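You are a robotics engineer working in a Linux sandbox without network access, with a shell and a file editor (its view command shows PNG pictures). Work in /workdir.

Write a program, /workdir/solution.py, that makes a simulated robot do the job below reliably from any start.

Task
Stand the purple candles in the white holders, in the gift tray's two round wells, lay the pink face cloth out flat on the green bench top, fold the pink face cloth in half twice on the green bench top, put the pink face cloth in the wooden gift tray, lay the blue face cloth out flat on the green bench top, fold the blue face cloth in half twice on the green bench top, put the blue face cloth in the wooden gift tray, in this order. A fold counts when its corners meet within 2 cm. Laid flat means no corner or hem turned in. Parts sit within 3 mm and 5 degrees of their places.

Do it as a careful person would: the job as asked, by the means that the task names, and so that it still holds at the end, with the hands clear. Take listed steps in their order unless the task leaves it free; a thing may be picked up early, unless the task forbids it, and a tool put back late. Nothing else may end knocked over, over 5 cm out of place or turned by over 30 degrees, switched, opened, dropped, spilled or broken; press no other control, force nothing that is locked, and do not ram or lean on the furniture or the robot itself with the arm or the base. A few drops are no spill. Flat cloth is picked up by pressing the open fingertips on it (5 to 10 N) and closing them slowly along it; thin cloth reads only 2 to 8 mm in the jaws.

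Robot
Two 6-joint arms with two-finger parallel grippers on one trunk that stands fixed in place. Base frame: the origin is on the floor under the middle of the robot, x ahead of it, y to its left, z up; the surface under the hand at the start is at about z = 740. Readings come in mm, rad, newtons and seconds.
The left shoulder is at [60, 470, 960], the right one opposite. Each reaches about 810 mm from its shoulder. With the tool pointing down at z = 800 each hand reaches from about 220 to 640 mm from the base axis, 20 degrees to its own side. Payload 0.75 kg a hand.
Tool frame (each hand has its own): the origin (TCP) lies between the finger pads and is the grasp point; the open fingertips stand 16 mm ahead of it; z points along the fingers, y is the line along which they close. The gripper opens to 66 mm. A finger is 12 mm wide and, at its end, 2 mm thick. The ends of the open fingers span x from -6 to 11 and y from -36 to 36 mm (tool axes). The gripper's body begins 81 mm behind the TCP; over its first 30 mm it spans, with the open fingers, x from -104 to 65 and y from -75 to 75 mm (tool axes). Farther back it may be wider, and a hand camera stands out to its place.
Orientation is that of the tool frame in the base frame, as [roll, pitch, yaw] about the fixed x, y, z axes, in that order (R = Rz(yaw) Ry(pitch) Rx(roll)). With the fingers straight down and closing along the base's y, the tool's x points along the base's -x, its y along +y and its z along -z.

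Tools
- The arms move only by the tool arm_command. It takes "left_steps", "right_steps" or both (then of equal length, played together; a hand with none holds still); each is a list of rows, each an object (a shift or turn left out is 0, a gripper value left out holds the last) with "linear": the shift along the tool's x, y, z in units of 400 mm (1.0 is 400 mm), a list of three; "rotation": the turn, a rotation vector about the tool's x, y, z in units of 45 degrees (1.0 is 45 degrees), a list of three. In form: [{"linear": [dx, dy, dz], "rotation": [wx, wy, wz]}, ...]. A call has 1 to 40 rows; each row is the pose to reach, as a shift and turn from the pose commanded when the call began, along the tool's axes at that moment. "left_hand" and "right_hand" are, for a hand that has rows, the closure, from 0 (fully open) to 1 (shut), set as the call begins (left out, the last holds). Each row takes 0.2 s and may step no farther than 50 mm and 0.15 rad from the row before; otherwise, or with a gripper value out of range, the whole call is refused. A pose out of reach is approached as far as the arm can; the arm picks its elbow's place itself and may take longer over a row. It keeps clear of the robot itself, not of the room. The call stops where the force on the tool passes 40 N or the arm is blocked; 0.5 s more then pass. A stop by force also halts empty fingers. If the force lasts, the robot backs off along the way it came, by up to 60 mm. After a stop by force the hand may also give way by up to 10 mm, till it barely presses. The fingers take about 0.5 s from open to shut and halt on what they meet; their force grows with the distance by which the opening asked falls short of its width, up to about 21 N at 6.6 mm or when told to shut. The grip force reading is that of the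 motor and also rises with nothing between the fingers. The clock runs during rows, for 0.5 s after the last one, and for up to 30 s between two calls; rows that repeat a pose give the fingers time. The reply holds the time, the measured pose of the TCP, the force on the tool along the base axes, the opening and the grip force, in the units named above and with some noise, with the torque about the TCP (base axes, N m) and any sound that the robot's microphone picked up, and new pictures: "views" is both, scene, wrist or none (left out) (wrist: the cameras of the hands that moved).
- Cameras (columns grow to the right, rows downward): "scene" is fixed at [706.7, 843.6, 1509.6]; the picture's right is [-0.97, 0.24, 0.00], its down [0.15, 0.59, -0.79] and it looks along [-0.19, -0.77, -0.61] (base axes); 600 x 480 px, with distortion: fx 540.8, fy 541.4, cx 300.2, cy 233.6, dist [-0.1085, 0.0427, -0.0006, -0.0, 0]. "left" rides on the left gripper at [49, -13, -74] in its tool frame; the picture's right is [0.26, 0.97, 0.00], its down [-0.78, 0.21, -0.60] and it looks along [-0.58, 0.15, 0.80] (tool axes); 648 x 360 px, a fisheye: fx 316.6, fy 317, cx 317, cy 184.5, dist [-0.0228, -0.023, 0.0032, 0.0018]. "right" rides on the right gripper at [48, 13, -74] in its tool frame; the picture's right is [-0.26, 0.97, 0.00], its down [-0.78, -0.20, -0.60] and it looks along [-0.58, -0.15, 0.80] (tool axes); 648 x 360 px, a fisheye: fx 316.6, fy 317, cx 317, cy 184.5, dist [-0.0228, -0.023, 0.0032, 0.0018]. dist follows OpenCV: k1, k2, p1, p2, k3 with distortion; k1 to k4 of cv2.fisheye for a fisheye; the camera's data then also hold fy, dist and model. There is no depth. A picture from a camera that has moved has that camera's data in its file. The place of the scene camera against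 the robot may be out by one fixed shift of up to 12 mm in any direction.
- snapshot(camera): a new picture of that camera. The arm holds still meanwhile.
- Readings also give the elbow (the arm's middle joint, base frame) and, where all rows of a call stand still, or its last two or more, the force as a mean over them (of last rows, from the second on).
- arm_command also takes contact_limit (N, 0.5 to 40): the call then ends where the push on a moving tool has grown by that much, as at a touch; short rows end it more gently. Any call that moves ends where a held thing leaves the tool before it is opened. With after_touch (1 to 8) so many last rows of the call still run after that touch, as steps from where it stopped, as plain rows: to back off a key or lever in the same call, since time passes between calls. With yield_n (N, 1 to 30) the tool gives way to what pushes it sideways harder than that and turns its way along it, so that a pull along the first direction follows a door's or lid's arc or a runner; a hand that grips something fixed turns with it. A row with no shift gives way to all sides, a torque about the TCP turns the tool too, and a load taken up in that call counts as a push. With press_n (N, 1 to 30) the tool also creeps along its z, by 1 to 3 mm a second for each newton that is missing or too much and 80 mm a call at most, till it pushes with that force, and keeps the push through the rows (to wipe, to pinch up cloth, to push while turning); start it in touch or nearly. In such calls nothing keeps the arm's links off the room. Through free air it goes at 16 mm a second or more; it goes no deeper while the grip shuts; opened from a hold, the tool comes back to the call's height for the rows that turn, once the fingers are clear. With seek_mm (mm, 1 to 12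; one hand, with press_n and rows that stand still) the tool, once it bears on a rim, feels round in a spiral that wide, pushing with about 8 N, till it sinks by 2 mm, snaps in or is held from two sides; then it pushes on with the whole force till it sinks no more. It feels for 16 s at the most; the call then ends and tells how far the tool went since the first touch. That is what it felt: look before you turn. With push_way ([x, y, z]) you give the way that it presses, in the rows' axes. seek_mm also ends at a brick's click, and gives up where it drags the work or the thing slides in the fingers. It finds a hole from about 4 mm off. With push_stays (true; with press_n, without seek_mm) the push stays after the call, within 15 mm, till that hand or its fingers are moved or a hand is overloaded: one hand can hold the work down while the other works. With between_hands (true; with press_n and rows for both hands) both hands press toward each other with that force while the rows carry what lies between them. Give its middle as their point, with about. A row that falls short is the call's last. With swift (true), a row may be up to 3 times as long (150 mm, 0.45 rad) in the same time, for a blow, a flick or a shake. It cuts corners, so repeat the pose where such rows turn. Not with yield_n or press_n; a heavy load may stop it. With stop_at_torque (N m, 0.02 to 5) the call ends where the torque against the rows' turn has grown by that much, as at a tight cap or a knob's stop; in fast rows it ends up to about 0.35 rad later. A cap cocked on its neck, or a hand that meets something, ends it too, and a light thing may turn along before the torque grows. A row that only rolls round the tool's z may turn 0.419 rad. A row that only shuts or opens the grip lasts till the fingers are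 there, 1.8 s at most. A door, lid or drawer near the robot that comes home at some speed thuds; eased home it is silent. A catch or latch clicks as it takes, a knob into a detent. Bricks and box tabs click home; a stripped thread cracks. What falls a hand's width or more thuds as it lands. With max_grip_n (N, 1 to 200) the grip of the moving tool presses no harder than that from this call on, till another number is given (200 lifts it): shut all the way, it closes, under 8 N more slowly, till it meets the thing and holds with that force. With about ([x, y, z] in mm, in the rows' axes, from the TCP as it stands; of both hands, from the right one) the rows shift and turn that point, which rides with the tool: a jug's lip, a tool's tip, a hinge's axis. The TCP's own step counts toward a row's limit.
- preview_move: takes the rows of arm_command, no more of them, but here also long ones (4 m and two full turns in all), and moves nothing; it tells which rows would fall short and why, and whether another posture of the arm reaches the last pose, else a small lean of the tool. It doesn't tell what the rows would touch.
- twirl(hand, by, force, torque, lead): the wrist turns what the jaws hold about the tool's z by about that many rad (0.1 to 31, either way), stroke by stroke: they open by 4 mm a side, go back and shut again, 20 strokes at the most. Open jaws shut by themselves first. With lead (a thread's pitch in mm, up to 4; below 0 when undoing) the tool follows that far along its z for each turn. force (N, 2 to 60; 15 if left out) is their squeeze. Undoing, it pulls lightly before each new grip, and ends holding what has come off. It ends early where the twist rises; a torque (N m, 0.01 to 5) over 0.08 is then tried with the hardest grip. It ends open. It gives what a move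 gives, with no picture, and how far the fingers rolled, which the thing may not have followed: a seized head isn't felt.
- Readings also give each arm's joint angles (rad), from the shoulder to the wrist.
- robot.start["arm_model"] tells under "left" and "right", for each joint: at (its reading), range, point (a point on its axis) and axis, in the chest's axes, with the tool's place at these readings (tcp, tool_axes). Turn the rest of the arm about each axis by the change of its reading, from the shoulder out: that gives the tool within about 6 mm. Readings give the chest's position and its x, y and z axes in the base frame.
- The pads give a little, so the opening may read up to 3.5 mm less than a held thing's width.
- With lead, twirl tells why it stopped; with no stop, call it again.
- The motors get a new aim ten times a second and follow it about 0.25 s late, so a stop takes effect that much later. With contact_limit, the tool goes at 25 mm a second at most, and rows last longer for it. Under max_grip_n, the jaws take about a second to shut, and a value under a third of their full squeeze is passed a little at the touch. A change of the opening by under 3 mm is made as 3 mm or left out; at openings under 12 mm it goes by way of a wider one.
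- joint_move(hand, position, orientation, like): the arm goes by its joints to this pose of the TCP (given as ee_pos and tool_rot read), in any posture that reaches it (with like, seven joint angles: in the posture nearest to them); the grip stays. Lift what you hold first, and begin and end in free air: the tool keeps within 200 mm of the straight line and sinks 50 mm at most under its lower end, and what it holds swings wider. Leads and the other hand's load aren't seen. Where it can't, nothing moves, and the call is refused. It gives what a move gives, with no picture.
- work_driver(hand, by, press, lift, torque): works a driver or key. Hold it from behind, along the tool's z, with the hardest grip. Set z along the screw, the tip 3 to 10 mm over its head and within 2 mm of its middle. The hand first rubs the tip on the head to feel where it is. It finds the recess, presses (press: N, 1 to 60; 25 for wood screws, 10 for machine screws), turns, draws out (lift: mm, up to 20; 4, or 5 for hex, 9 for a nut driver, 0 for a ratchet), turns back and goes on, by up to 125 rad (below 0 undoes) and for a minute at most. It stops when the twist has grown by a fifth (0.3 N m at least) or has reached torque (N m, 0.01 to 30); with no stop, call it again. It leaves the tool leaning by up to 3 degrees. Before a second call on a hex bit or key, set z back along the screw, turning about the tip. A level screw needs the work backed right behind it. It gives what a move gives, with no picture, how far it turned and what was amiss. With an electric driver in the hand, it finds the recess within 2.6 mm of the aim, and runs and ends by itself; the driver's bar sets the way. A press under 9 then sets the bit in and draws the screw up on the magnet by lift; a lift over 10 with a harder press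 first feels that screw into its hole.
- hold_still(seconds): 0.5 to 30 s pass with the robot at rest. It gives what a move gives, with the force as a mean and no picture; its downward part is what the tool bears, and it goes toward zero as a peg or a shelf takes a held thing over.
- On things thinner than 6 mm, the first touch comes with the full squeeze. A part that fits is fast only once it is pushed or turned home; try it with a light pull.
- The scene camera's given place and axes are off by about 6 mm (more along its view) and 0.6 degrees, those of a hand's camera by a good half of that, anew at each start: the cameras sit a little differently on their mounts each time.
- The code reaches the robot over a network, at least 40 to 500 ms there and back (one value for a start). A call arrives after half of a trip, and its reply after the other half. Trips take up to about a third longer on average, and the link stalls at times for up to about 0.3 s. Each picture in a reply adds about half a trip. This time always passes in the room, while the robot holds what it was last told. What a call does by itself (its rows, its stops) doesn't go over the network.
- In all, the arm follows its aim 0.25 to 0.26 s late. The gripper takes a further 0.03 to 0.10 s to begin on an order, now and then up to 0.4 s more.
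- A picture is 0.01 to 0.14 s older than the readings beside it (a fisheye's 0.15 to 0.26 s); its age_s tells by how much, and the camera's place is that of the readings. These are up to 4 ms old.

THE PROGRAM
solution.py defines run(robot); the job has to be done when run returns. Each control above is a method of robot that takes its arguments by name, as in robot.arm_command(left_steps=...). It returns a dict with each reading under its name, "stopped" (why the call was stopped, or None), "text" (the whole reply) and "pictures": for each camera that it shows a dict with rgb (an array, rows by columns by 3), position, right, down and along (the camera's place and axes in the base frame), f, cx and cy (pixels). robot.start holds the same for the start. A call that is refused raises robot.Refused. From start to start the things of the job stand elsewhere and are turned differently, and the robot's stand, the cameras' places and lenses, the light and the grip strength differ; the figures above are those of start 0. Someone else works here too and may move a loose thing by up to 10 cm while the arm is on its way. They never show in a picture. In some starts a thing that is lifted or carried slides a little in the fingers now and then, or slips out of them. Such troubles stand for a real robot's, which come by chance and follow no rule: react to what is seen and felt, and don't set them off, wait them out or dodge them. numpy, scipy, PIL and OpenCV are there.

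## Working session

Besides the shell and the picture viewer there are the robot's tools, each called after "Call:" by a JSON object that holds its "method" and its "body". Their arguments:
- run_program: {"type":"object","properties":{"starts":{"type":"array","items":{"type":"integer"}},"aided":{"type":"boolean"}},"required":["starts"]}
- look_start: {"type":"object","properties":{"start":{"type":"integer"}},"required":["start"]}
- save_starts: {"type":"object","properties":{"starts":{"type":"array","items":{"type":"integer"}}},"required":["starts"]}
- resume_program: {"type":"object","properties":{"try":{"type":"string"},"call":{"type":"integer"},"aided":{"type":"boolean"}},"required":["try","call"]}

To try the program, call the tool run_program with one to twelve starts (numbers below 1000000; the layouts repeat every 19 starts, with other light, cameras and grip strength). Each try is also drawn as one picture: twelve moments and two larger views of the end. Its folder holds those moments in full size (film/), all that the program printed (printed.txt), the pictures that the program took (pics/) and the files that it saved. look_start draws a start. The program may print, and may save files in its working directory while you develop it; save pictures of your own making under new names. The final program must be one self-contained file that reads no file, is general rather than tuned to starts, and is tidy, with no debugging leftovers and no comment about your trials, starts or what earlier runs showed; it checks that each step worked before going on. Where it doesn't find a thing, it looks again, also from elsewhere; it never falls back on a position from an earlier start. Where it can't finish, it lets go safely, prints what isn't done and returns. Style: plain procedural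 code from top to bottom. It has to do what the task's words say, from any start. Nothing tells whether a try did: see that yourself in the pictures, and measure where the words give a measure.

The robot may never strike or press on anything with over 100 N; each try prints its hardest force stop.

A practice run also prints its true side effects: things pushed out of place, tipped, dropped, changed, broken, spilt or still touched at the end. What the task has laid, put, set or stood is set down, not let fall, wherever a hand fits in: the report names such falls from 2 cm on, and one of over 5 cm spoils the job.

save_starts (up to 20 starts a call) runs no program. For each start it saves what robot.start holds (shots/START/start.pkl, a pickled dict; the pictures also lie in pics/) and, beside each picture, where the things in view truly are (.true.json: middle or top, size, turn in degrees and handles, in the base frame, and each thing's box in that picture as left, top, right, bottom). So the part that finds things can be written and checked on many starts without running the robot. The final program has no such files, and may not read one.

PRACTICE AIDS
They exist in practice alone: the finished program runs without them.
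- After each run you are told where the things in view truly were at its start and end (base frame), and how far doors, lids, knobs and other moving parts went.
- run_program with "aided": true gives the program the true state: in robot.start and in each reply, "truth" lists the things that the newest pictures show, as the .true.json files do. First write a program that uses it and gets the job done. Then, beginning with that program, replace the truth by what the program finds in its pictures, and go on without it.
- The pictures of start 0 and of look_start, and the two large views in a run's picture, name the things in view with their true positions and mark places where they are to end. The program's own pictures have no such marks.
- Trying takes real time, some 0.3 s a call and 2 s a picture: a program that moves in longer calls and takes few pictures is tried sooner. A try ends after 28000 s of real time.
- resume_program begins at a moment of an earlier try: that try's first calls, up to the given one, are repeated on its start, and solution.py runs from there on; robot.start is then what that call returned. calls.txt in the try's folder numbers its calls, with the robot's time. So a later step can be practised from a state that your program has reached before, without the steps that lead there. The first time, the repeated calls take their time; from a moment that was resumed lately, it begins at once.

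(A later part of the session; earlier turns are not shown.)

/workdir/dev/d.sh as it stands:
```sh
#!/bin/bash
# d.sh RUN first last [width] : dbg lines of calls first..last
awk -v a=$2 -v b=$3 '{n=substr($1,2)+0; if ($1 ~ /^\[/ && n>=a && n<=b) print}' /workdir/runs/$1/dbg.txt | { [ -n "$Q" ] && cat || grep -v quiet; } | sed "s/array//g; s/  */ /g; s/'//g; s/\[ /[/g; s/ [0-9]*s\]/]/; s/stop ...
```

```bash
cd /workdir; cat src/p5_cloth.py
```

```text
# ---------------------------------------------------------------- taking hold of cloth

def can_take(hand, pose):
    """Whether the hand reaches a pose, clear of its stand, the tray, the candles and what stands beside the bench."""
    points = pose[:3] + HULL @ tool_axes(pose).T
    local = to_tray(points)
    least = np.select([points[:, 0] < STAND_FRONT + 6.0, length(local[:, None, :2] - WELLS).min(axis=1) < 50.0,
                       np.all(np.abs(local[:, :2]) < TRAY_HALF + 12.0, axis=1),
                       np.abs(points[:, 1] - world['bench'][:, 1].mean()) > np.ptp(world['bench'][:, 1]) / 2 + 45.0],
                      [135.0, 88.0, TRAY_HEIGHT + 8.0, 80.0], 15.0)
    return np.all(local[:, 2] > least) and abs(pose[3] - arm_bearing(hand, pose)) < 2.6 and in_reach(hand, pose)


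def holding(hands):
    return all(0.8 < rig[hand]['width'] < 22.0 for hand in hands)


def carry(stations, **options):
    """Take cloth through stations, each a pose by hand; None if it slipped or the hands were held up."""
    reply = move({hand: [station[hand] for station in stations] for hand in stations[0]}, **options)
    arrived = all(length(rig[hand]['pose'][:3] - pose[:3]) < 45.0 for hand, pose in stations[-1].items())
    if not (arrived and holding(stations[0])): dbg('CARRY FAILED', arrived, [rig[h]['width'] for h in stations[0]])
    return reply if arrived and holding(stations[0]) else None


def pressing(hands, force):
    way = np.mean([rig[hand]['sent_axes'].T @ -UP for hand in hands], axis=0)
    return {'press_n': force, 'push_way': way.tolist()}


def correct_height(hand, error):
    rig[hand]['shift'] = rig[hand]['shift'] - UP * np.clip(error, -5.0, 5.0)
    update_pose(hand)


def let_go_of_cloth(hands, opening=40.0):
    stay(hands, 2, grip=opening)
    move({hand: [raised(hand, 60.0)] for hand in hands})


def look_at_holds(name, holds, poses, look):
    """Bring the hands, turned as in poses, over their holds and correct these; False if one doesn't show."""
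    back, past, search = look
    paths = {}
    for hand, pose in poses.items():
        view = backed(shifted(pose, at_height(holds[hand]['place'] + past * heading(pose[3]), 0.0) - tip_of(pose)), back)
        paths[hand] = [raised(hand, 130.0), shifted(view, UP * 25.0), view] if look == FAR_LOOK else [view]
    reply = move(paths, speed=200.0 if look == FAR_LOOK else 140.0, grip=30.0, rest=2, views='wrist')
    return all([sight_hold(picture(hand, reply), name, holds[hand], search) for hand in holds])


def pinch_ways(hand, hold, swings, wanted_lean):
    """The cost, the lean and the pose of each way in which a hand can pinch a hold across its first side."""
    (along, inward), ways = hold['sides'][0], []
    tip = at_height(hold['place'] + hold['inset'] * along + 3.0 * inward, 0.0)
    for swing, lean in itertools.product(swings, np.arange(-0.6, 0.86, 0.06)):
        pose = pose_at(hand, tip, bearing(along) + swing, lean * heading(bearing(along) + swing))
        if in_reach(hand, backed(pose, 100.0)) and can_take(hand, shifted(pose, UP * -4.0)):
            ways.append((abs(np.sin(swing)) + abs(lean - wanted_lean), lean, pose))
    return ways


def hand_extent(lean):
    """How far a hand stands out from its fingertips in the direction in which it faces."""
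    return max(104.0 * np.cos(lean) - 100.0 * np.sin(lean), 50.0 - 216.0 * np.sin(lean))


def pinch_poses(holds):
    """The best poses for one hand or for both to pinch their holds, or None."""
    if len(holds) == 1:
        (hand, hold), = holds.items()
        ways = [way for choice in (hold, other_side(hold))
                for way in pinch_ways(hand, choice, (0.0, 0.5, -0.5, np.pi, np.pi + 0.5, np.pi - 0.5), 0.0)]
        return {hand: min(ways, key=lambda way: way[0])[2]} if ways else None
    spacing = length(holds['left']['place'] - holds['right']['place']) - sum(hold['inset'] for hold in holds.values())
    ways = [(left[0] + right[0], left[2], right[2])
            for left, right in itertools.product(*(pinch_ways(hand, holds[hand], (0.0, 0.3, -0.3), 0.24) for hand in HANDS))
            if hand_extent(left[1]) + hand_extent(right[1]) + 20.0 < spacing]
    return dict(zip(HANDS, min(ways, key=lambda way: way[0])[1:])) if ways else None


def close_in(name, holds):
    """Correct holds by the hands' cameras, from afar and from near; the poses that pinch them, or None."""
    for look in (FAR_LOOK, NEAR_LOOK):
        poses = pinch_poses(holds)
        if poses is None or not look_at_holds(name, holds, poses, look):
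            dbg('NOT SIGHTED' if poses else 'NO POSES')
            return None
    return pinch_poses(holds)


def touch_down(poses, opening, force):
    """Press the open fingertips on the bench or the cloth; gives the height of each hand's lower fingertip."""
    hands = list(poses)
    move({hand: [raised(hand, 32.0)] + [shifted(pose, UP * height) for height in (28.0, 11.0, 0.0)]
          for hand, pose in poses.items()}, speed=[120.0, 140.0, 100.0, 40.0], grip=opening)
    stay(hands, 6, **pressing(hands, force))
    return {hand: tip_of(rig[hand]['pose'])[2] - abs(rig[hand]['axes'][2, 1]) * opening / 2 - TABLE for hand in hands}


def pinch(poses, opening):
    """Pinch up cloth; False if a hand comes away empty."""
    if poses is None:
        return False
    hands, heights = list(poses), touch_down(poses, opening, 6.5)
    stay(hands, 4, grip=0.0, **pressing(hands, 6.5))
    for hand in hands: dbg('pinched', hand, poses[hand], 'z %.1f' % heights[hand], tip_of(rig[hand]['pose']) - tip_of(poses[hand]), 'W', rig[hand]['width'])
    if not holding(hands):
        let_go_of_cloth(hands)
        return False
    for hand in hands:
        correct_height(hand, 0.6 * (heights[hand] - 2.0))
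    return True


def scoop(hand, name, corner, lean, depth, thickness):
    """Grip all layers of a folded cloth's side edge by a near corner; False if the hand comes away empty.

    The upper finger pins the layers at a depth from the edge while the lower one slides under them.
    """
    inward, forward = corner['sides'][0]
    view = {hand: rolled_pose(hand, at_height(corner['place'], 0.0), bearing(forward), lean, 0.45 * inward)}
    if not all(look_at_holds(name, {hand: corner}, view, look) for look in (FAR_LOOK, NEAR_LOOK)):
        return False
    edge = edge_hold(corner['place'] + corner['inset'] * forward, (forward, inward))

    def jaws(share):
        lower, upper = at_height(edge['place'] + share * depth * inward, 0.0), at_height(edge['place'] + depth * inward, thickness)
        roll = np.arctan2(thickness, (1.0 - share) * depth)
        return rolled_pose(hand, (lower + upper) / 2, bearing(forward), lean, roll * inward), length(upper - lower)

    if not look_at_holds(name, {hand: edge}, {hand: jaws(0.0)[0]}, NEAR_LOOK):
        return False
    pose, opening = jaws(-0.25)
    lowest = touch_down({hand: pose}, opening, 5.5)[hand]
    correct_height(hand, lowest)
    for share in (0.12, 0.4, 0.6):
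        pose, opening = jaws(share)
        go(hand, pose, speed=25.0, grip=opening, rest=1, **pressing([hand], 5.5))
    stay([hand], 4, grip=0.0, **pressing([hand], 5.5))
    dbg('scooped', hand, 'z %.1f depth %.1f' % (lowest, (tip_of(rig[hand]['pose'])[:2] - edge['place']) @ inward), 'W', rig[hand]['width'], 'lean %.2f' % lean)
    return holding([hand])


# ---------------------------------------------------------------- laying a cloth out flat

def drag_out(hand):
    """Let the cloth hang from one hand, and draw it out along the bench in front of the robot."""
    start = max(world['tray'][1] + TRAY_HALF[1] + 55.0, -45.0)
    end = min(start + 355.0, world['bench'][1, 1] - 40.0) if hand == 'left' else start + 150.0
    pose = rig[hand]['pose']
    lifted = [reaching(hand, at_height(tip_of(pose)[:2], max(190.0, tip_of(pose)[2] - TABLE)), pose[3], pose[4:]),
              reaching(hand, at_height([385.0, start + 60.0], 375.0), 0.0)]
    drawn = [reaching(hand, at_height([385.0, y], height), 0.0)
             for y, height in ((start, 360.0), ((start + end) / 2, 185.0), (end, 10.0))]
    if carry([{hand: pose} for pose in lifted], speed=200.0):
        carry([{hand: pose} for pose in drawn], speed=170.0)
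    let_go_of_cloth([hand], 50.0)


def facing_pair(middle, height, spacing):
    """Poses of both hands that hold a hem across the robot's front."""
    lean = next(lean for lean in np.arange(0.25 if height > 100.0 else 0.15, 1.5, 0.05) if 2 * hand_extent(lean) + 20.0 < spacing)
    return {hand: reaching(hand, at_height(middle + [0.0, SIDE[hand] * spacing / 2], height),
                           -SIDE[hand] * np.pi / 2, np.array([0.0, -SIDE[hand] * lean])) for hand in HANDS}


def lay_down(holds):
    """Let the cloth hang between both hands, and lay it down from the far side toward the robot."""
    full, corners = CLOTH - 35.0, [SIDE[hand] for hand in HANDS if holds[hand]['inset'] > 0.0]
    gap = length(tip_of(rig['left']['pose']) - tip_of(rig['right']['pose']))
    spacing = min(full, gap + (15.0 if len(corners) == 2 else 3.0))
    across = max(world['tray'][1] + TRAY_HALF[1] + CLOTH / 2 + 22.0, -40.0) + sum(corners) * (full - spacing) / 2
    across = next((y for y in across + np.arange(0.0, 150.0, 10.0)
                   if can_take('right', facing_pair(np.array([303.0, y]), 6.0, spacing)['right'])), across + 150.0)
    top = 280.0 if len(corners) == 2 else 340.0
    start, hung = {hand: raised(hand, 50.0) for hand in HANDS}, facing_pair(np.array([470.0, across]), top, spacing)
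    stations = [start]
    for share in (0.25, 0.5, 0.75):
        poses = {hand: start[hand] + share * (hung[hand] - start[hand]) for hand in HANDS}
        line = tip_of(poses['left']) - tip_of(poses['right'])
        stations.append({hand: shifted(poses[hand], SIDE[hand] * unit(line) * (gap - length(line)) / 2) for hand in HANDS})
    way = [facing_pair(np.array([x, across]), height, spacing)
           for x, height in ((610.0, top), (470.0, 160.0), (340.0, 40.0), (303.0, 6.0))]
    if carry(stations + [hung], speed=170.0) and carry(way[:1], rest=1) and carry(way[1:], speed=150.0):
        let_go_of_cloth(HANDS)


def hem_holds(outline, corners):
    """Pairs of holds along a stretch of the outline that begins at a corner, each with its merit."""
    pairs = []
    for first, second in itertools.permutations(corners, 2):
        line = second['place'] - first['place']
        facing = min(first['sides'][0][0] @ unit(line), -second['sides'][1][0] @ unit(line))
        if 0.75 * CLOTH < length(line) < CLOTH + 18.0 and facing > 0.8:
            pairs.append((1.5 * first['merit'] * second['merit'] * facing, first, other_side(second)))
    for corner, way in itertools.product(corners, (1, -1)):
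        run = straight_run(outline, corner['index'], way)
        span = min(length(run[-1] - corner['place']) - 18.0, CLOTH - 20.0)
        if span > 135.0:
            index = np.abs(length(run - corner['place']) - span).argmin()
            point = edge_hold(run[index], side_of(run[index - 20] - run[index], -way))
            pairs.append((0.9 * corner['merit'] * span / CLOTH, corner if way == 1 else other_side(corner), point))
    return pairs


def spread_out(name, pic, outline, both_hands, missed):
    """One move toward a flat cloth: lay it down by a hem if both hands can take one, else draw it out by a corner."""
    corners = outline_corners(outline)
    for corner in corners:
        corner['merit'] *= 0.5 ** sum(length(corner['place'] - place) < 25.0 for place in missed)
        if not on_bench(corner['place'], -20.0): corner['merit'] *= 0.3
    options = [(merit, dict(zip(HANDS, holds))) for merit, *pair in hem_holds(outline, corners) if both_hands
               for holds in (pair, pair[::-1]) if merit > 0.3
               and unit(holds[0]['place'] - holds[1]['place'])[1] > -0.35]
    options.sort(key=lambda option: -option[0] - 0.01 * unit(option[1]['left']['place'] - option[1]['right']['place'])[1])
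    toward_camera = unit(pic['position'][:2] - outline.mean(axis=0))
    corners.sort(key=lambda corner: -corner['merit'] * (1.0 + 0.3 * unit(corner['place'] - outline.mean(axis=0)) @ toward_camera))
    options += [(corner['merit'], {hand: corner}) for hand in HANDS for corner in corners]
    for merit, holds in options:
        if pinch_poses(holds):
            dbg('PLAN', '%.2f' % merit, {h: (x['place'], x['inset']) for h, x in holds.items()})
            missed += [hold['place'] for hold in holds.values()]
            if pinch(close_in(name, holds), 30.0):
                missed.clear()
                lay_down(holds) if len(holds) == 2 else drag_out(*holds)
            return len(holds)
    raise GiveUp('the %s face cloth is out of reach' % name)


# ---------------------------------------------------------------- folding and packing

def far_corners(shape):
    return {hand: corner_of(shape, 1, SIDE[hand], 17.0) for hand in HANDS}


def fold_once(name, shape):
    """Bring the far corners onto the near ones with both hands; False if that went wrong.

    Drawing the cloth taut first tells how much of it went into the fingers. The upper half is laid a little to the
    right, as the second fold takes up more of the lower half.
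    """
    holds, (forward, left) = far_corners(shape), shape['axes']
    if not pinch(close_in(name, holds), 30.0):
        return False
    tell(name, 'pinched')
    goals = {hand: corner_of(shape, -1, SIDE[hand], (tip_of(rig[hand]['pose'])[:2] - hold['place']) @ hold['sides'][0][0])
             for hand, hold in holds.items()}
    taut = {hand: reaching(hand, at_height(tip_of(rig[hand]['pose'])[:2] + 18.0 * forward, 9.0), rig[hand]['pose'][3],
                           rig[hand]['pose'][4:]) for hand in HANDS}
    if carry([taut], speed=60.0) is None:
        return False
    starts = {hand: rig[hand]['pose'] for hand in HANDS}
    tell(name, 'taut'); dbg('taut tips', [tip_of(p) for p in starts.values()], 'insets', [round(g['inset']) for g in goals.values()])
    for hand, goal in goals.items():
        goal['place'] += holds[hand]['place'] - far_corners(shape)[hand]['place'] + 38.0 * forward

    def station(share, height):
        poses = {}
        for hand, goal in goals.items():
            start, tip, along = starts[hand], tip_of(starts[hand])[:2], goal['sides'][0][0]
            gathered = np.clip(CLOTH - (tip - goal['place']) @ forward, 8.0, 42.0)
            end = goal['place'] + goal['inset'] * along + gathered * forward - 9.0 * left
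            yaw = start[3] + 2 * share * wrap(bearing(along) - start[3])
            poses[hand] = reaching(hand, at_height(tip * (1 - share) + end * share, height), yaw,
                                   start[4:] * (1 - share) + 0.1 * heading(yaw) * share)
        return poses

    arc = [(0.06, 38.0), (0.25, 82.0), (0.5, 98.0), (0.7, 86.0), (0.83, 58.0)]
    reply = carry([station(*step) for step in arc], speed=120.0, rest=2, views='wrist')
    if reply is None:
        return False
    for hand, goal in goals.items():
        sight_hold(picture(hand, reply), name, goal, 26, 0.2)
    tell(name, 'arc'); dbg('goals', [g['place'] for g in goals.values()], 'gathered', [round(CLOTH - (tip_of(starts[h])[:2] - g['place']) @ forward) for h, g in goals.items()])
    if carry([station(0.96, 28.0), station(1.0, 13.0)], speed=60.0, rest=1) is None:
        return False
    tell(name, 'down'); dbg('fold 1 at', [tip_of(rig[h]['pose']) for h in HANDS], [tip_of(rig[h]['pose']) - tip_of(station(1.0, 13.0)[h]) for h in HANDS])
    let_go_of_cloth(HANDS, 30.0)
    return True


def fold_again(name, shape):
    """Draw the strip to the left and turn its left half over like a page; False if that went wrong."""
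    hand, lean, corner = 'left', 0.15, corner_of(shape, -1, 1, 48.0)
    scene_error = -corner['place']
    if not scoop(hand, name, corner, lean, 36.0, 6.5):
        return False
    scene_error += corner['place']
    tip = tip_of(rig[hand]['pose'])[:2]
    inset, span = (tip - corner['place']) @ shape['axes'][0], CLOTH - 28.0

    def page(place, height, roll, axis):
        return {hand: rolled_pose(hand, at_height(place, height), bearing(axis) - np.pi / 2, lean, roll * axis)}

    nearest = next(y for y in np.arange(0.0, 400.0, 5.0)
                   if in_reach(hand, page([tip[0], y], 25.0, 0.7, np.array([0.0, 1.0]))[hand]))
    start, tail = np.array([tip[0], max(nearest + span - 15.0, tip[1] + 25.0)]), tip - span * shape['axes'][1]
    for place in np.linspace(tip, start, 10):
        tail = place - span * unit(place - tail)
    axis = unit(start - tail)
    reply = carry([{hand: shifted(rig[hand]['pose'], UP * 14.0)}, page(start, 20.0, -0.45, axis)], speed=120.0, rest=1, views='both')
    if reply is None:
        return False
    start, forward = tip_of(rig[hand]['pose'])[:2], turned(axis, -np.pi / 2)
    corner = {'place': tail - inset * forward - scene_error, 'sides': [(forward, axis), (axis, forward)], 'inset': inset}
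    if sight_hold(picture('scene', reply), name, corner, 35, 0.2):
        tail = corner['place'] + scene_error + inset * forward
    axis = unit(start - tail)
    forward = turned(axis, -np.pi / 2)
    edge = edge_hold(tail - 12.0 * forward, (forward, axis))
    tell(name, 'dragged')
    dbg('tail', tail, 'inset %.1f' % inset, 'scene error', scene_error, 'W', rig[hand]['width'], 'tip', tip_of(rig[hand]['pose']))

    def station(share, height, roll):
        outside = (start - edge['place']) @ axis
        return page(start - share * (outside - np.clip(CLOTH + 3.0 - outside, 12.0, 45.0)) * axis, height, roll, axis)

    arc = [(0.06, 42.0, -0.3), (0.25, 78.0, -0.1), (0.5, 92.0, 0.3), (0.66, 84.0, 0.6), (0.8, 62.0, 0.7)]
    reply = carry([station(*step) for step in arc], speed=120.0, rest=2, views='wrist')
    if reply is None:
        return False
    sight_hold(picture(hand, reply), name, edge, 22, 0.15)
    if carry([station(0.94, 39.0, 0.7), station(1.0, 25.0, 0.7)], speed=60.0, rest=1) is None:
        return False
    dbg('fold 2 at', tip_of(rig[hand]['pose']), tip_of(rig[hand]['pose']) - tip_of(station(1.0, 25.0, 0.7)[hand]), 'W', rig[hand]['width'], 'edge', edge['place'], 'gathered %.0f' % (CLOTH + 3.0 - (start - edge['place']) @ axis))
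    stay([hand], 2, grip=26.0)
    go(hand, station(1.12, 45.0, 0.6)[hand], station(1.17, 85.0, 0.4)[hand], speed=80.0)
    return True


def put_in_tray(name, shape):
    """Carry the folded cloth by its open edge and lay it in the tray; False if it didn't get there."""
    hand, yaw, corner = 'right', world['tray'][2], corner_of(shape, -1, -1, 55.0)
    way = [(40.0, 165.0, 0.7), (35.0, 115.0, 0.65), (0.0, 75.0, 0.6), (-20.0, 45.0, 0.6), (-28.0, 22.0, 0.6)]

    def station(across, height, roll, lean):
        tip = from_tray([SPOTS[name] - shape['sides'][0] / 2 + corner['inset'], across, height])
        return rolled_pose(hand, tip, yaw, lean, roll * heading(yaw + np.pi / 2))

    def reaches(lean):
        grasp = rolled_pose(hand, at_height(corner['place'] + [corner['inset'], 25.0], 5.0), 0.0, lean, np.array([0.0, 0.4]))
        return all(in_reach(hand, pose) for pose in [grasp] + [station(*step, lean) for step in way])

    lean = next(filter(reaches, np.arange(0.0, 0.7, 0.05)), 0.7)
    if not scoop(hand, name, corner, lean, 38.0, 17.0):
        return False
    pose = rig[hand]['pose']
    dbg('can take', [bool(can_take(hand, station(*step, lean))) for step in way])
    if not carry([{hand: shifted(pose, UP * 35.0)}, {hand: shifted(pose, [0.0, -10.0, 150.0])}, {hand: station(*way[0], lean)}],
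                 speed=[100.0, 120.0, 120.0], rest=2, views='both'):
        return False
    dbg('over tray W', rig[hand]['width']); tell(name, 'over')
    if not carry([{hand: station(*step, lean)} for step in way[1:]], speed=80.0, rest=1, views='wrist'):
        return False
    stay([hand], 2, grip=34.0)
    go(hand, station(-50.0, 48.0, 0.55, lean), station(-66.0, 100.0, 0.4, lean), speed=80.0)
    return True


def has_shape(shape, folds):
    """Whether the outline is that of a cloth that lies flat (0 folds) or is neatly folded once or twice."""
    wanted = np.array([[CLOTH, CLOTH], [CLOTH / 2 + 3.0, CLOTH + 4.0], [CLOTH / 2 + 6.0, CLOTH / 2 + 5.0]])[folds]
    return np.abs(shape['sides'] - wanted).max() < 16.0 and shape['misfit'] < (17.0, 19.0, 24.0)[folds]


def lies_in_tray(name, pic):
    outline = cloth_outline(pic, name, 18.0)
    if outline is None:
        return False
    shape = rectangle(outline)
    off = to_tray(at_height(shape['middle'], 0.0))[:2] - [SPOTS[name], 0.0]
    dbg('in tray', shape['sides'], 'misfit %.0f' % shape['misfit'], off)
    return np.abs(off).max() < 35.0 and shape['sides'].max() < 170.0


def free_hands():
    """After a move that went wrong: lay down what still hangs from a hand, and open both."""
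    high = [hand for hand in HANDS if holding([hand]) and tip_of(rig[hand]['pose'])[2] > TABLE + 45.0]
    shut = [hand for hand in HANDS if rig[hand]['width'] < 22.0 and hand not in high[:1]]
    if shut:
        let_go_of_cloth(shut)
    if high:
        park([hand for hand in HANDS if hand != high[0]])
        drag_out(high[0])


def pack_cloth(name):
    """Lay a cloth out flat, fold it twice and put it in the tray; a look after each move tells what comes next."""
    folds, missed, stale, widest = 0, [], 0, 0.0
    for _ in range(MOVES):
        free_hands()
        pic = picture('scene', park(views='scene'))
        tell(name, 'folds %d' % folds)
        if folds == 3 and lies_in_tray(name, pic):
            return
        outline = cloth_outline(pic, name)
        if outline is None:
            continue
        shape = rectangle(outline)
        dbg('SHAPE', folds, shape['sides'], 'misfit %.0f area %.2f' % (shape['misfit'], area(outline) / CLOTH ** 2), shape['middle'])
        if folds == 3 or not has_shape(shape, folds):
            folds = 0
        if folds == 2:
            find_tray(pic)
            folds += put_in_tray(name, shape)
        elif folds == 1:
            folds += fold_again(name, shape)
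        elif has_shape(shape, 0) and shape['axes'][0, 0] > 0.96 and pinch_poses(far_corners(shape)):
            folds += fold_once(name, shape)
            stale, widest = 0, 0.0
        else:
            stale = 0 if area(outline) > 1.03 * widest else stale + 1
            widest = max(widest, area(outline))
            if spread_out(name, pic, outline, stale < 2, missed) == 1:
                stale, widest = 0, 0.0
    raise GiveUp('the %s face cloth could not be folded and packed' % name)
```

```bash
cd /workdir; python3 - <<'E'
import json
L=[json.loads(l) for l in open('runs/029_start0/log.jsonl')]
e=[x for x in L if x.get('truth')][-1]
for t in e['truth']: print(json.dumps(t)[:900])
E
python3 dev/sm.py 029; ls dev; nproc; free -g
```

```text
{"name": "white votive holder", "centre": [330.0, -250.0, 769.0], "size": [49.0, 49.0, 48.0], "yaw": -148.0, "tilt": 0, "foot_top_z": [745.0, 793.0]}
{"name": "purple votive candle", "centre": [330.0, -251.0, 785.0], "size": [39.0, 39.0, 69.0], "yaw": 82.0, "tilt": 0, "foot_top_z": [751.0, 820.0]}
{"name": "white votive holder", "centre": [329.0, -333.0, 769.0], "size": [49.0, 49.0, 48.0], "yaw": 24.0, "tilt": 0, "foot_top_z": [745.0, 793.0]}
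{"name": "purple votive candle", "centre": [329.0, -333.0, 785.0], "size": [39.0, 39.0, 69.0], "yaw": 59.0, "tilt": 0, "foot_top_z": [751.0, 820.0]}
{"name": "pink face cloth", "centre": [612.0, -291.0, 761.0], "corners": [[535.0, -247.0, 761.0], [563.0, -366.0, 748.0], [684.0, -332.0, 765.0], [658.0, -223.0, 763.0]], "top_z": 785.0, "own_corners": [[576.0, -360.0, 763.0], [572.0, -365.0, 775.0], [563.0, -366.0, 748.0], [565.0, -349.0, 757.0]], "lies_open": 0.26}
{"name": "green bench top", "top": [599.0, -5.0, 740.0], "size": [820.0, 680.0], "yaw": -90.0}
{"name": "wooden gift tray", "top": [525.0, -295.0, 745.0], "size": [166.0, 322.0], "yaw": -91.0}
{"name": "blue face cloth", "centre": [459.0, -291.0, 760.0], "corners": [[382.0, -244.0, 750.0], [413.0, -367.0, 748.0], [523.0, -356.0, 760.0], [508.0, -219.0, 753.0]], "top_z": 782.0, "own_corners": [[412.0, -352.0, 774.0], [423.0, -353.0, 777.0], [413.0, -367.0, 748.0], [414.0, -365.0, 758.0]], "lies_open": 0.27}
{"name": "lantern knob", "centre": [359.0, 490.0, 754.0], "size": [28.0, 28.0, 28.0], "yaw": 90.0, "tilt": 0, "foot_top_z": [740.0, 768.0]}
{"name": "cream pillar candle", "centre": [359.0, 565.0, 778.0], "size": [38.0, 38.0, 77.0], "yaw": -90.0, "tilt": 0, "foot_top_z": [740.0, 817.0]}
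{"name": "brass candle cup", "centre": [359.0, 645.0, 756.0], "size": [47.0, 47.0, 32.0], "yaw": -90.0, "tilt": 0, "foot_top_z": [740.0, 772.0]}
{"name": "wooden gift tray", "centre": [493.0, -294.0, 757.0], "size": [180.0, 400.0, 34.0], "yaw": -91.0, "tilt": 0, "foot_top_z": [740.0, 774.0]}
{"name": "lantern roof", "centre": [519.0, 555.0, 776.0], "size": [140.0, 140.0, 73.0], "yaw": -90.0, "tilt": 0, "foot_top_z": [740.0, 813.0]}
{"name": "red t-shirt", "centre": [505.0, -638.0, 771.0], "corners": [[408.0, -579.0, 749.0], [493.0, -751.0, 746.0], [607.0, -656.0, 742.0], [515.0, -545.0, 745.0]], "top_z": 849.0, "own_corners": [[434.0, -640.0, 741.0], [496.0, -639.0, 742.0], [534.0, -734.0, 741.0], [447.0, -558.0, 746.0]], "lies_open": 0.19, "neck": [588.0, -636.0, 743.0]}
029_start0 candles 204s [115]o.44 L [125]o.46 LR miss [133]o.45 L short [143]o.47 LR short [154]o1.00 [165]F1(20,15) [180]F2(36) [194]T(17) 
    PACKED [195]o.20 L short unseen [198]o.20 L short HELDUP [207]o.29 L short [217]o.45 LR miss [225]o.44 L [235]o.56 LR LOST HELDUP [249]o.67 LR [260]o.83 LR nopose [262]o.83 LR [273]o.95 LR [284]o1.00 [295]F1(16,13) [310]F2(20) [324]T(17) 
    PACKED 773s
029_start1 candles 147s [90]o.40 L [100]o.52 LR [111]o1.00 [122]F1(21,18) [137]F2(39) FORCE [151]T(44) 
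    PACKED [152]o.25 L [162]o.35 LR [173]o.58 LR [176]o.58 LR [179]o.58 L [189]o.51 LR [200]o.75 LR [211]o.79 LR [222]o1.00 [233]F1(17,5) [248]F2(15) [262]T(22) 
    PACKED 578s
029_start4 candles 334s [203]o.43 L [213]o.60 LR short [224]o.76 LR [235]o1.00 LR short [246]o1.00 LR [257]o1.00 SLIP [266]o1.00 LR [277]o1.00 LR [288]o1.00 L nopose [290]o1.00 LR [301]o1.00 LR miss short [309]o.99 L short unseen short [311]o.99 LR short unseen short [313]o.99 LR short unseen GAVEUP short 622s
029_start5 candles 168s [98]o.43 L [108]o.43 L miss [116]o.43 LR [127]o.65 LR [138]o.67 LR [149]o.66 LR [160]o.67 L [170]o.51 L [180]o.41 LR unseen [182]o.41 L [192]o.49 L [202]o.41 L short LOST HELDUP [211]o.41 L [221]o.44 LR unseen GAVEUP 501s
029_start6 candles 187s [110]o.43 L [120]o.51 LR [131]o.92 LR [142]o1.00 [153]F1(15,14) LOST [168]F2(20) FORCE [182]T(19) 
    PACKED [183]o.21 L [193]o.39 LR miss [201]o.40 L [211]o.42 LR nopose [213]o.42 LR [224]o.89 LR [235]o1.00 [246]F1(16,13) [261]F2(14) [275]T(25) 
    PACKED 624s
029_start7 candles 172s [103]o.41 L [113]o.46 LR [124]o.98 [135]F1(21,12) LOST [150]F2(27) [164]T(23) 
    PACKED [165]o.30 L short [175]o.33 L LOST HELDUP [184]o.33 L LOST HELDUP [193]o.33 LR SLIP [208]o.68 LR [219]o1.00 [230]F1(21,13) [245]F2(21) [259]T(22) 
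    PACKED 575s
029_start8 FORCE candles 212s [124]o.44 L [134]o.54 LR short [145]o.63 LR [156]o.99 [167]F1(48,25) [182]F2(77) LR [193]o.33 L short [203]o.57 LR [214]o.70 LR SLIP [228]o.48 LR miss miss [236]o.49 L [246]o.73 LR miss [254]o.73 LR [265]o.79 LR GAVEUP 616s
029_start9 candles 305s [177]o.41 L miss [185]o.42 L [195]o.58 LR unseen [197]o.58 L [207]o.46 LR nopose [209]o.46 LR nopose [211]o.46 L LOST SLIP [221]o.64 L [231]o.57 LR LOST HELDUP LOST SLIP [246]o.30 LR [257]o.68 L miss [265]o.69 L [275]o.56 LR [286]o1.00 GAVEUP 649s
029_start11 candles 215s [116]o.41 LR [119]o.41 L [129]o.51 LR [140]o.91 LR miss [148]o.93 LR [159]o1.00 [170]F1(27,9) [185]F2(29) [199]T(44) 
    PACKED [200]o.20 L [210]o.36 LR [221]o.36 LR [232]o.40 LR [243]o.44 LR [254]o.43 LR [265]o.42 L short miss [273]o.43 LR miss [281]o.43 L miss [289]o.44 L short [299]o.45 LR [310]o.67 LR [321]o1.00 [332]F1(21,3) GAVEUP 852s
029_start12 candles 159s [90]o.44 L [100]o.34 LR miss [108]o.34 L [118]o.42 LR nopose [120]o.42 L [130]o.52 LR [133]o.52 LR nopose [135]o.52 L [145]o.71 LR [156]o.97 [167]F1(20,12) LR short [178]o.54 LR [189]o.96 LR [200]o.79 LR short GAVEUP 488s
029_start14 GAVEUP 250s
029_start15 LOST GAVEUP 95s
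c0.py
c1.py
crop.py
d.sh
e1.py
e2.py
e3.py
e4.py
fit_tray.py
fit_views.py
fs.py
fs2.py
fs3.py
geo.py
lg.py
lib0.py
off.py
p5_midlift.bak
pv.py
show.py
sm.py
t1.py
t10.py
t11.py
t12.py
t13.py
t14.py
t2.py
t3.py
t4.py
t5.py
t6.py
t7.py
t8.py
t9.py
views.pkl
wrap.py
x.py
x_mid.py
2
               total        used        free      shared  buff/cache   available
Mem:               3           0           3           0           0           3
Swap:              0           0           0
```

```bash
cd /workdir; python3 -c "import mujoco" 2>&1 | tail -1; cat dev/fs3.py; python3 dev/fs.py 029; python3 dev/fs2.py 029; python3 dev/fs3.py 029
```

```text
import sys, glob, re, json, numpy as np
def rd(x):
    return np.array([[int(v) for v in p.split(',')] for p in re.findall(r'-?\d+,-?\d+,-?\d+',x)],float)
def nums(x): return [np.array([float(v) for v in a.split()]) for a in re.findall(r'\[([-\d. ]+)\]',x)]
f=lambda v:','.join('%3d'%round(x) for x in v)
print('       depth W  | edge-true | dragged len nl-nr fl-fr | down: tip-edge(y), nl-tip fl-tip | final nl-tip, fl-tip | nr,fr moved | tip err')
for run in sorted(glob.glob(f'/workdir/runs/{sys.argv[1]}*'),key=lambda r:(r.split('/')[-1][:3],int(r.split('start')[1].split('_')[0]))):
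    L=[json.loads(l) for l in open(run+'/log.jsonl')]
    def tr(n): return np.array([t['own_corners'] for t in L[n]['truth'] if t['name'].startswith(name)][0])-[0,0,740]
    for l in open(run+'/dbg.txt'):
        m=re.match(r'\[(\d+) (\d+)s\] (.*)',l)
        if not m: continue
        n,t,x=m.groups(); n=int(n)
        if x.startswith('TRUTH folds 0'):
            c=rd(x); o=np.argsort(c[:,0]); near,far=o[:2],o[2:]; name=x.split()[3]
            nr,nl=near[np.argsort(c[near,1])]; fr,fl=far[np.argsort(c[far,1])]; n0=n
        elif x.startswith('scooped left'): dep=x.split()[5],x.split()[7]
        elif x.startswith('TRUTH dragged'): cg=rd(x)
        elif x.startswith('fold 2 at'):
            tip,err,edge=nums(x); cd=tr(n); ca=tr(n-1); g=x.split()[-1]
        elif x.startswith('TRUTH folds 2'):
            c=rd(x); ey=min(ca[nr,1],ca[fr,1]); off=np.r_[0,edge[1]-ey,740]; tp=tip-off
            print(run.split('start')[1].rjust(2),n0,*dep,'g',g,'| %3d |'%off[1],'%3d %3d |'%(cg[nl,1]-cg[nr,1],cg[fl,1]-cg[fr,1]),'%3d '%(tp[1]-ey),f((cd[nl]-tp)[1:]),' ',f((cd[fl]-tp)[1:]),'|',f([(c[nl]-tp)[1],(c[fl]-tp)[1]]),'|',f([(c-ca)[nr,1],(c-ca)[fr,1]]),'|',f(err))
 0 154 g[18,8]   i[24,19]  F1 L   7,-12 R  17,-10 g28 | F2  17,-10  28,-24  22,-24 | T   1, 17  13,  6   9,  1
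 0 284 g[27,13]  i[20,21]  F1 L -11,-12 R  10, -8 g32 | F2  10,-12  10,  3  20,  0 | T   1,  2  -1, 15  10, 14
 1 111 g[23,0]   i[20,22]  F1 L   0,-18 R  17,-11 g35 | F2  20, -6   2, 23  -5, 25 | T  13, -1  -6, 31 -13, 35
 1 222 g[20,9]   i[19,20]  F1 L   1,-16 R   3, -4 g34 | F2   4, -6   4,  6  -1,  9 | T   5, -7   3,  8  -3, 14
 6 142 g[16,17]  i[21,21]  F1 L  -4,-13 R   6,-13 g24 | F2   8,-13  11,-10  17,-11 | T   7,  6  11,  7  17, 10
 6 235 g[14,7]   i[23,19]  F1 L  -9,-13 R   6,-12 g28 | F2   4, -7   5, -3  13,  4 | T   0, 11   2, 14   6, 25
 7 124 g[28,25]  i[27,21]  F1 L  -7,-19 R   0,-11 g30 | F2   1,-12   5, 15  10,  5 | T   5, -2  -2, 20   4, 17
 7 219 g[8,12]   i[22,21]  F1 L   3,-13 R  17,-12 g24 | F2  18,-11  17,  5  17,  8 | T  15,  2  14, 18  13, 18
 8 156 g[23,33]  i[21,26]  F1 L  10,-23 R  42,-24 g50 | F2  41,-27  28, 49  19, 44
11 159 g[16,23]  i[24,21]  F1 L -13,-23 R   2, -8 g43 | F2   0,-12   3, 14  19, 10 | T  14,-18  21, 21  34, 22
11 321 g[15,9]   i[24,19]  F1 L  10,-18 R   0,  3 g38
12 156 g[19,11]  i[21,20]  F1 L  -5,-20 R   5,-10
            sight-true | taut: corner-tip, len | arc corner-near | down: tip-near, corner-tip | final corner-tip | near moved
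 0 154 L   3, -5 |   0,  7,  4 239 |  26,-28     0,  6,  3 | -16, 16 |   0, -1 z,W 1.5 3.00
 0 154 R   0,  2 |   8,-19,  4 255 |  18,  5    -2,-14,  4 |   4,-17 |  -4, -1 z,W 3.1 3.60
 0 284 L   0, -8 |  -4, 14, 11 227 |  34,-26    -7, 12, 12 | -44, 13 |   0,  0 z,W 0.7 6.90
 0 284 R  -1,  2 |   2,-14, 14 244 |  18,  9     0, -9, 14 |  -6,-18 |  -2,  0 z,W 2.2 3.00
 1 111 L  -1,-10 |   2, -2,  4 239 |  24,-26    -1, -4,  4 | -21,  8 |   6, -1 z,W -0.6 2.70
 1 111 R   4, -3 |   0,-18, -2 249 |  26,  9     4,-19,  2 |  -8,-20 | -16,  1 z,W 5.0 2.70
 1 222 L  -3,-12 |   7, -1,  7 244 |  17,-32    -2,-10,  6 |  -3, 16 |  15,  2 z,W 0.8 1.90
 1 222 R   4, -4 |  -4,-10,  3 244 |  15,  9    -2,-12,  6 | -13,-10 |  -6,  5 z,W -0.6 2.70
 6 142 L   1, -1 |   0,  9,  1 241 |  21,-29    -2,  9,  2 | -23, 15 |   0,  0 z,W 2.2 2.50
 6 142 R  -3,  2 |   4,-18, 11 243 |  19, 11     3,-17, 13 | -15,-20 |  -6,  3 z,W 0.6 2.80
 6 235 L   2,  0 |  -1, 10,  4 241 |  14,-30     4,  7,  8 | -26, 18 |  -1,  0 z,W 2.0 2.20
 6 235 R  -4,  1 |   1,-25, -4 253 |  12, 11    -4,-27,  0 |  -6,-24 |  -2,  1 z,W 0.2 3.60
 7 124 L  -2,-27 |  -4,  4, -2 227 |  44,-22   -12, -1, 17 | -56,  2 |  -4,  1 z,W 1.2 3.20
 7 124 R  -6, -5 |   5,-15,  0 232 |  55,  0     3,-17,  0 | -56,-14 | -17,  2 z,W -1.7 2.50
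 7 219 L  -1, -2 |   1, 13, -1 253 |  14,-28    -1, 15,  3 |  -9, 15 |   0, -2 z,W 1.0 3.20
 7 219 R  -7, -5 |   0,-15,  9 242 |  22, 14    -1,-14, 10 |  -4,-26 |  -8, -2 z,W 0.7 2.20
 8 156 L   0,-12 |   4,  0,  0 244 |  27,-26     0,  6,  5 | -16,  2 |   0,  0 z,W 3.3 3.40
 8 156 R  13,-10 |  15,-15,  3 232 |  39, 12    25,-15, 10 |   4,-36 |  -1,  0 z,W 3.3 3.90
11 159 L  -2,  3 |   1, 13, -1 242 |  25,-33     3,  5,  0 | -41, 10 |  -8, -1 z,W 0.4 2.20
11 159 R   5,  4 |  -3,-16, 11 232 |  28, 14    -1,-18, 15 | -26,-23 |  -4, -1 z,W 2.0 3.00
11 321 L  -1,  4 |   4, 20,  0 252 |  21,-29    -2, 12,  5 |  -9, 12 |   2,  0 z,W 1.2 3.30
11 321 R   4, 12 |   0, -8,  0 247 |  14, 11     1,-10,  3 | -15, -8 |  -2,  0 z,W 2.3 2.20
12 156 L  -3, -8 |   4,  9, 16 242 |  22,-29    -4,  0, 15 | -20, 13 |   7,  6 z,W -4.7 3.80
12 156 R  -5,  2 |  -3,-11, 10 242 |  17,  7    -2,-12, 13 | -15,-14 |  -5,  5 z,W -0.0 2.40
       depth W  | edge-true | dragged len nl-nr fl-fr | down: tip-edge(y), nl-tip fl-tip | final nl-tip, fl-tip | nr,fr moved | tip err
 0 154 33.7 7.50 g 28 | -12 | 249 248 |  23    5, 16   -29,  8 | -38,-38 |  -1, -1 |   2, -4,  4
 0 284 30.4 7.20 g 32 |  -3 | 248 248 |  32   10, 25   -16,  6 | -23,-20 |  -1, -2 |   1,  1, -1
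 1 111 30.5 8.00 g 35 |  -1 | 252 232 |  36    5, 18   -12, -4 | -22,-24 | -17,-17 |   2,  1,  0
 1 222 30.2 6.70 g 34 |  -6 | 249 239 |  33    6, 14   -23,  3 | -34,-37 | -14,-15 |   1,  1, -1
 6 142 28.8 8.10 g 24 |   0 | 249 250 |  25   22, 14   -20,  6 | -24,-24 |   0, -1 |   2,  1, -1
 6 235 31.1 5.60 g 28 |  -3 | 238 249 |  29  -13, 11   -19, 11 | -17,-24 |   0,  1 |   2,  2,  0
 7 124 29.1 8.30 g 30 |   4 | 248 244 |  30   25, 20    -3, -2 | -14, -4 |   0,  0 |   1,  1, -1
 7 219 30.4 7.20 g 24 |   3 | 247 248 |  25   14, 18    -6,  4 |  -8,-10 |   0, -1 |   2,  1,  0
 8 156 27.5 7.00 g 50 |  49 | 247 250 |  43   64, 35    37, 10 |  27, 32 |   0,  0 |   1,  0,  0
11 159 31.2 7.80 g 43 |   6 | 249 247 |  43   14, 16   -18,-10 | -27,-23 |  -6, -6 |   2,  0,  0
```

```bash
cd /workdir; cat dev/show.py; cat dev/pv.py; cat dev/off.py; cat dev/t3.py | head -40; dev/d.sh 029_start7 124 164 200
```

```text
"""show.py cols width n[slr]...: pictures of the last run; scene pictures are cut to the cloth"""
import sys, glob, cv2, numpy as np
R=sorted(glob.glob('/workdir/runs/*'))[-1]; args=sys.argv[1:]
if not args[0].isdigit(): R='/workdir/runs/'+args.pop(0)
cols,w=int(args[0]),int(args[1]); ims=[]
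for a in args[2:]:
    cam={'s':'scene','l':'left','r':'right'}[a[-1]]; im=cv2.imread(f'{R}/n{int(a[:-1]):03d}_{cam}.png')
    if cam=='scene':
        f=cv2.GaussianBlur(im,(0,0),2).astype(float)+8; m=(f[...,2]>1.15*f[...,1])&(f[...,0]>1.02*f[...,1])&(f[...,1]>70)
        n,lab,st,ce=cv2.connectedComponentsWithStats(m.astype(np.uint8)); cx,cy=ce[1+st[1:,4].argmax()] if n>1 else (300,240)
        x=int(np.clip(cx-117,0,600-234)); y=int(np.clip(cy-65,0,480-130)); im=im[y:y+130,x:x+234]
    else: im=np.clip(255*(im/255.)**0.75,0,255).astype(np.uint8)
    im=cv2.resize(im,(w,w*360//648),interpolation=cv2.INTER_CUBIC if cam=='scene' else cv2.INTER_AREA); cv2.putText(im,a,(3,15),0,.5,(0,255,255),1); ims.append(im)
while len(ims)%cols: ims.append(ims[0]*0)
cv2.imwrite('/workdir/view/a.png',np.vstack([np.hstack(ims[k:k+cols]) for k in range(0,len(ims),cols)]))
"""pv.py cols RUN:n,n,n ... plan views with the planned holds"""
from t11 import *
import re
ims=[]; low=(230,-200); high=(720,500); step=float(sys.argv[2])
for a in sys.argv[3:]:
    run,ns=a.split(':'); run='../runs/'+run; L=load(run); D=open(run+'/dbg.txt').read().split('\n')
    for n in map(int,ns.split(',')):
        name=[l.split()[5] for l in D if l.startswith(f'[{n} ') and 'TRUTH folds' in l][0]
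        im=view(run,L,n,name,low,high,step); f=lambda p:(int((p[1]-low[1])/step),int((p[0]-low[0])/step))
        for l in D:
            if l.startswith(f'[{n} ') and 'PLAN' in l:
                for h,p in re.findall(r"'(left|right)': \(array\((\[.*?\])\)",l): cv2.putText(im,h[0].upper(),(f(eval(p))[0]-5,f(eval(p))[1]+5),0,.5,(0,0,255),2)
        ims.append(im)
tile(ims,int(sys.argv[1]))
"""offline helpers: load the program's parts with a fake robot"""
import sys, json, pickle, glob, numpy as np, cv2
np.set_printoptions(precision=2, suppress=True, linewidth=160)
NS = {}
VERBOSE = [False]
def dbg(*a, **k):
    if VERBOSE[0]: print(*a)
NS['dbg'] = dbg; NS['dump'] = lambda *a, **k: None
for f in sorted(glob.glob('/workdir/src/p*.py')):
    exec(compile(open(f).read(), f, 'exec'), NS)
globals().update({k: v for k, v in NS.items() if not k.startswith('__')})
class Fake:
    def __init__(s, start): s.start = start
    def hold_still(s, seconds): return s.start
def start_of(s):
    return pickle.load(open(f'/workdir/shots/{s % 19}/start.pkl', 'rb'))
def truth_of(s):
    T = {}
    for c in ('scene', 'left', 'right'):
        for t in json.load(open(f'/workdir/shots/{s % 19}/pics/000_{c}.true.json'))['things']:
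            t.pop('box', None)
            if t not in T.setdefault(t['name'], []): T[t['name']].append(t)
    return T
def load(run):
    return [json.loads(l) for l in open(f'{run}/log.jsonl')]
def reply_of(run, L, n):
    r = dict(L[n]); r['pictures'] = {}
    for cam, d in r['pics'].items():
        c = {k: (np.array(v) if isinstance(v, list) else v) for k, v in d.items()}
        c['rgb'] = cv2.imread(f'{run}/n{n:03d}_{cam}.png')[:, :, ::-1].copy()
        r['pictures'][cam] = c
    return r
def draw(pic, pts, col=(0, 0, 255), im=None, k=1):
    im = cv2.resize(pic['rgb'][:, :, ::-1].copy(), None, fx=k, fy=k, interpolation=cv2.INTER_CUBIC) if im is None else im
    for p in project(pic, np.asarray(pts).reshape(-1, 3)):
        cv2.circle(im, (int(round((p[0] + .5) * k - .5)), int(round((p[1] + .5) * k - .5))), 1, col, -1)
    return im
def tile(ims, cols, out='/workdir/view/a.png'):
    h, w = max(i.shape[0] for i in ims), max(i.shape[1] for i in ims)
    ims = [np.pad(i, ((0, h - i.shape[0]), (0, w - i.shape[1]), (0, 0))) for i in ims]
    while len(ims) % cols: ims.append(ims[0] * 0)
    cv2.imwrite(out, np.vstack([np.hstack(ims[k:k + cols]) for k in range(0, len(ims), cols)]))
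from off import *
def restore(e):
    rig.clear(); world.clear()
    def arr(v):
        if isinstance(v, dict): return {k: arr(x) for k, x in v.items()}
        if isinstance(v, list):
            try: return np.array(v, float) if v and v[0] is not None and not isinstance(v[0], str) else v
            except Exception: return v
        return v
    rig.update(arr(e['rig'])); world.update(arr(e['world']))
    world['filled'] = e['world'].get('filled')
    take_readings(e)
if __name__ == '__main__':
    run = sys.argv[1]; L = load(run); ims = []
    for n in map(int, sys.argv[3:]):
        e = L[n]; restore(e); cam = [c for c in e['pics'] if c != 'scene'][0]
        pic = picture(cam, reply_of(run, L, n))
        im = cv2.resize(pic['rgb'][:, :, ::-1].copy(), None, fx=2, fy=2, interpolation=cv2.INTER_CUBIC)
        im = np.clip(255*(im/255.)**0.7,0,255).astype(np.uint8)
        ims.append(im[60:660, 300:1000])
    tile(ims, int(sys.argv[2]))
[124] TRUTH folds 0 pink 548,100,6 552,-157,3 302,-161,6 292,88,9 sides [257, 250, 249, 256] spread 358 open 0.98 top 14
[124] SHAPE 0 [253.5 250. ] misfit 7 area 0.94 [426. -34.7]
[129] pinched left [549.1 71.9 755.8 -1.5 0. -0.4] z 1.2 [2.9 -9.9 1.9] W 3.20
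[129] pinched right [540. -147.6 756.3 1.6 -0. 0.2] z -1.7 [0.6 3.6 -1.4] W 2.50
[129] TRUTH pinched pink 550,90,3 552,-153,1 328,-158,5 338,99,9 sides [243, 224, 257, 212] spread 332 open 0.90 top 27
[130] TRUTH taut pink 566,92,5 569,-154,6 337,-161,5 339,96,9 sides [246, 232, 257, 227] spread 341 open 0.93 top 23
[130] taut tips [([567.9, 60.5, 747.3]), ([557.9, -144.1, 745.5])] insets [27, 21]
[131] TRUTH arc pink 391,81,60 399,-168,59 332,-161,5 340,96,9 sides [249, 67, 257, 53] spread 270 open 0.51 top 68
[131] goals [([338.3, 68.6]), ([326.3, -166.2])] gathered [28, 25]
[132] TRUTH down pink 374,74,29 374,-174,17 316,-157,5 342,97,10 sides [248, 60, 255, 39] spread 272 open 0.51 top 29
[132] fold 1 at [([383.8, 47.5, 752.2]), ([365.3, -162.6, 756.8])] [([16.3, 13.8, -0.8]), ([14.8, -9. , 3.8])]
[135] TRUTH folds 1 pink 329,77,11 315,-171,15 315,-159,4 336,97,8 sides [248, 12, 257, 21] spread 268 open 0.52 top 17
[135] SHAPE 1 [124.7 260.1] misfit 6 area 0.49 [384.8 -43.8]
[143] STOPPED row 3 (left hand): the held thing left the tool; the commanded pose is now the measured one
[144] scooped left z 1.2 depth 29.1 W 8.30 lean 0.15
[145] TRUTH dragged pink 340,317,25 317,73,16 317,85,4 359,333,11 sides [245, 12, 252, 25] spread 263 open 0.49 top 35
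[145] tail [372.5 77.1] inset 55.8 scene error [2. 4.] W 7.60 tip [384. 306.6 754.1]
[147] fold 2 at [375.5 108.6 764.4] [1.4 1.4 -0.6] W 7.20 edge [360.6 77.7] gathered 30
[150] TRUTH folds 2 pink 322,100,15 318,73,15 317,85,4 327,90,23 sides [27, 12, 11, 11] spread 27 open 0.28 top 31
[150] SHAPE 2 [127.7 143.1] misfit 6 area 0.27 [382.7 140.1]
[150] tray [159] [496.6 -291.1 0. ] 0.38 0.65
[159] scooped right z -1.6 depth 34.7 W 8.60 lean 0.00
[159] can take [True, True, True, True, True]
[160] over tray W 8.30
[160] TRUTH over pink 557,-264,158 567,-300,148 566,-289,140 568,-269,171 sides [37, 11, 20, 12] spread 37 open 0.13 top 171
[164] TRUTH folds 3 pink 565,-348,20 572,-370,38 567,-368,9 571,-351,26 sides [23, 5, 17, 7] spread 23 open 0.28 top 38
[164] in tray [126.5 142.3] misfit 13 [14.5 -4.4]
[164] PACKED pink
```

```bash
cd /workdir; python3 dev/show.py 029_start7 3 520 128l 128r 131l 131r 145l 146l 160r 161r 135s
```

```text
[ WARN:0@0.009] global loadsave.cpp:275 findDecoder imread_('/workdir/runs/029_start7/n128_left.png'): can't open/read file: check file path/integrity
Traceback (most recent call last):
  File "/workdir/dev/show.py", line 12, in <module>
    else: im=np.clip(255*(im/255.)**0.75,0,255).astype(np.uint8)
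                          ~~^~~~~
TypeError: unsupported operand type(s) for /: 'NoneType' and 'float'
```

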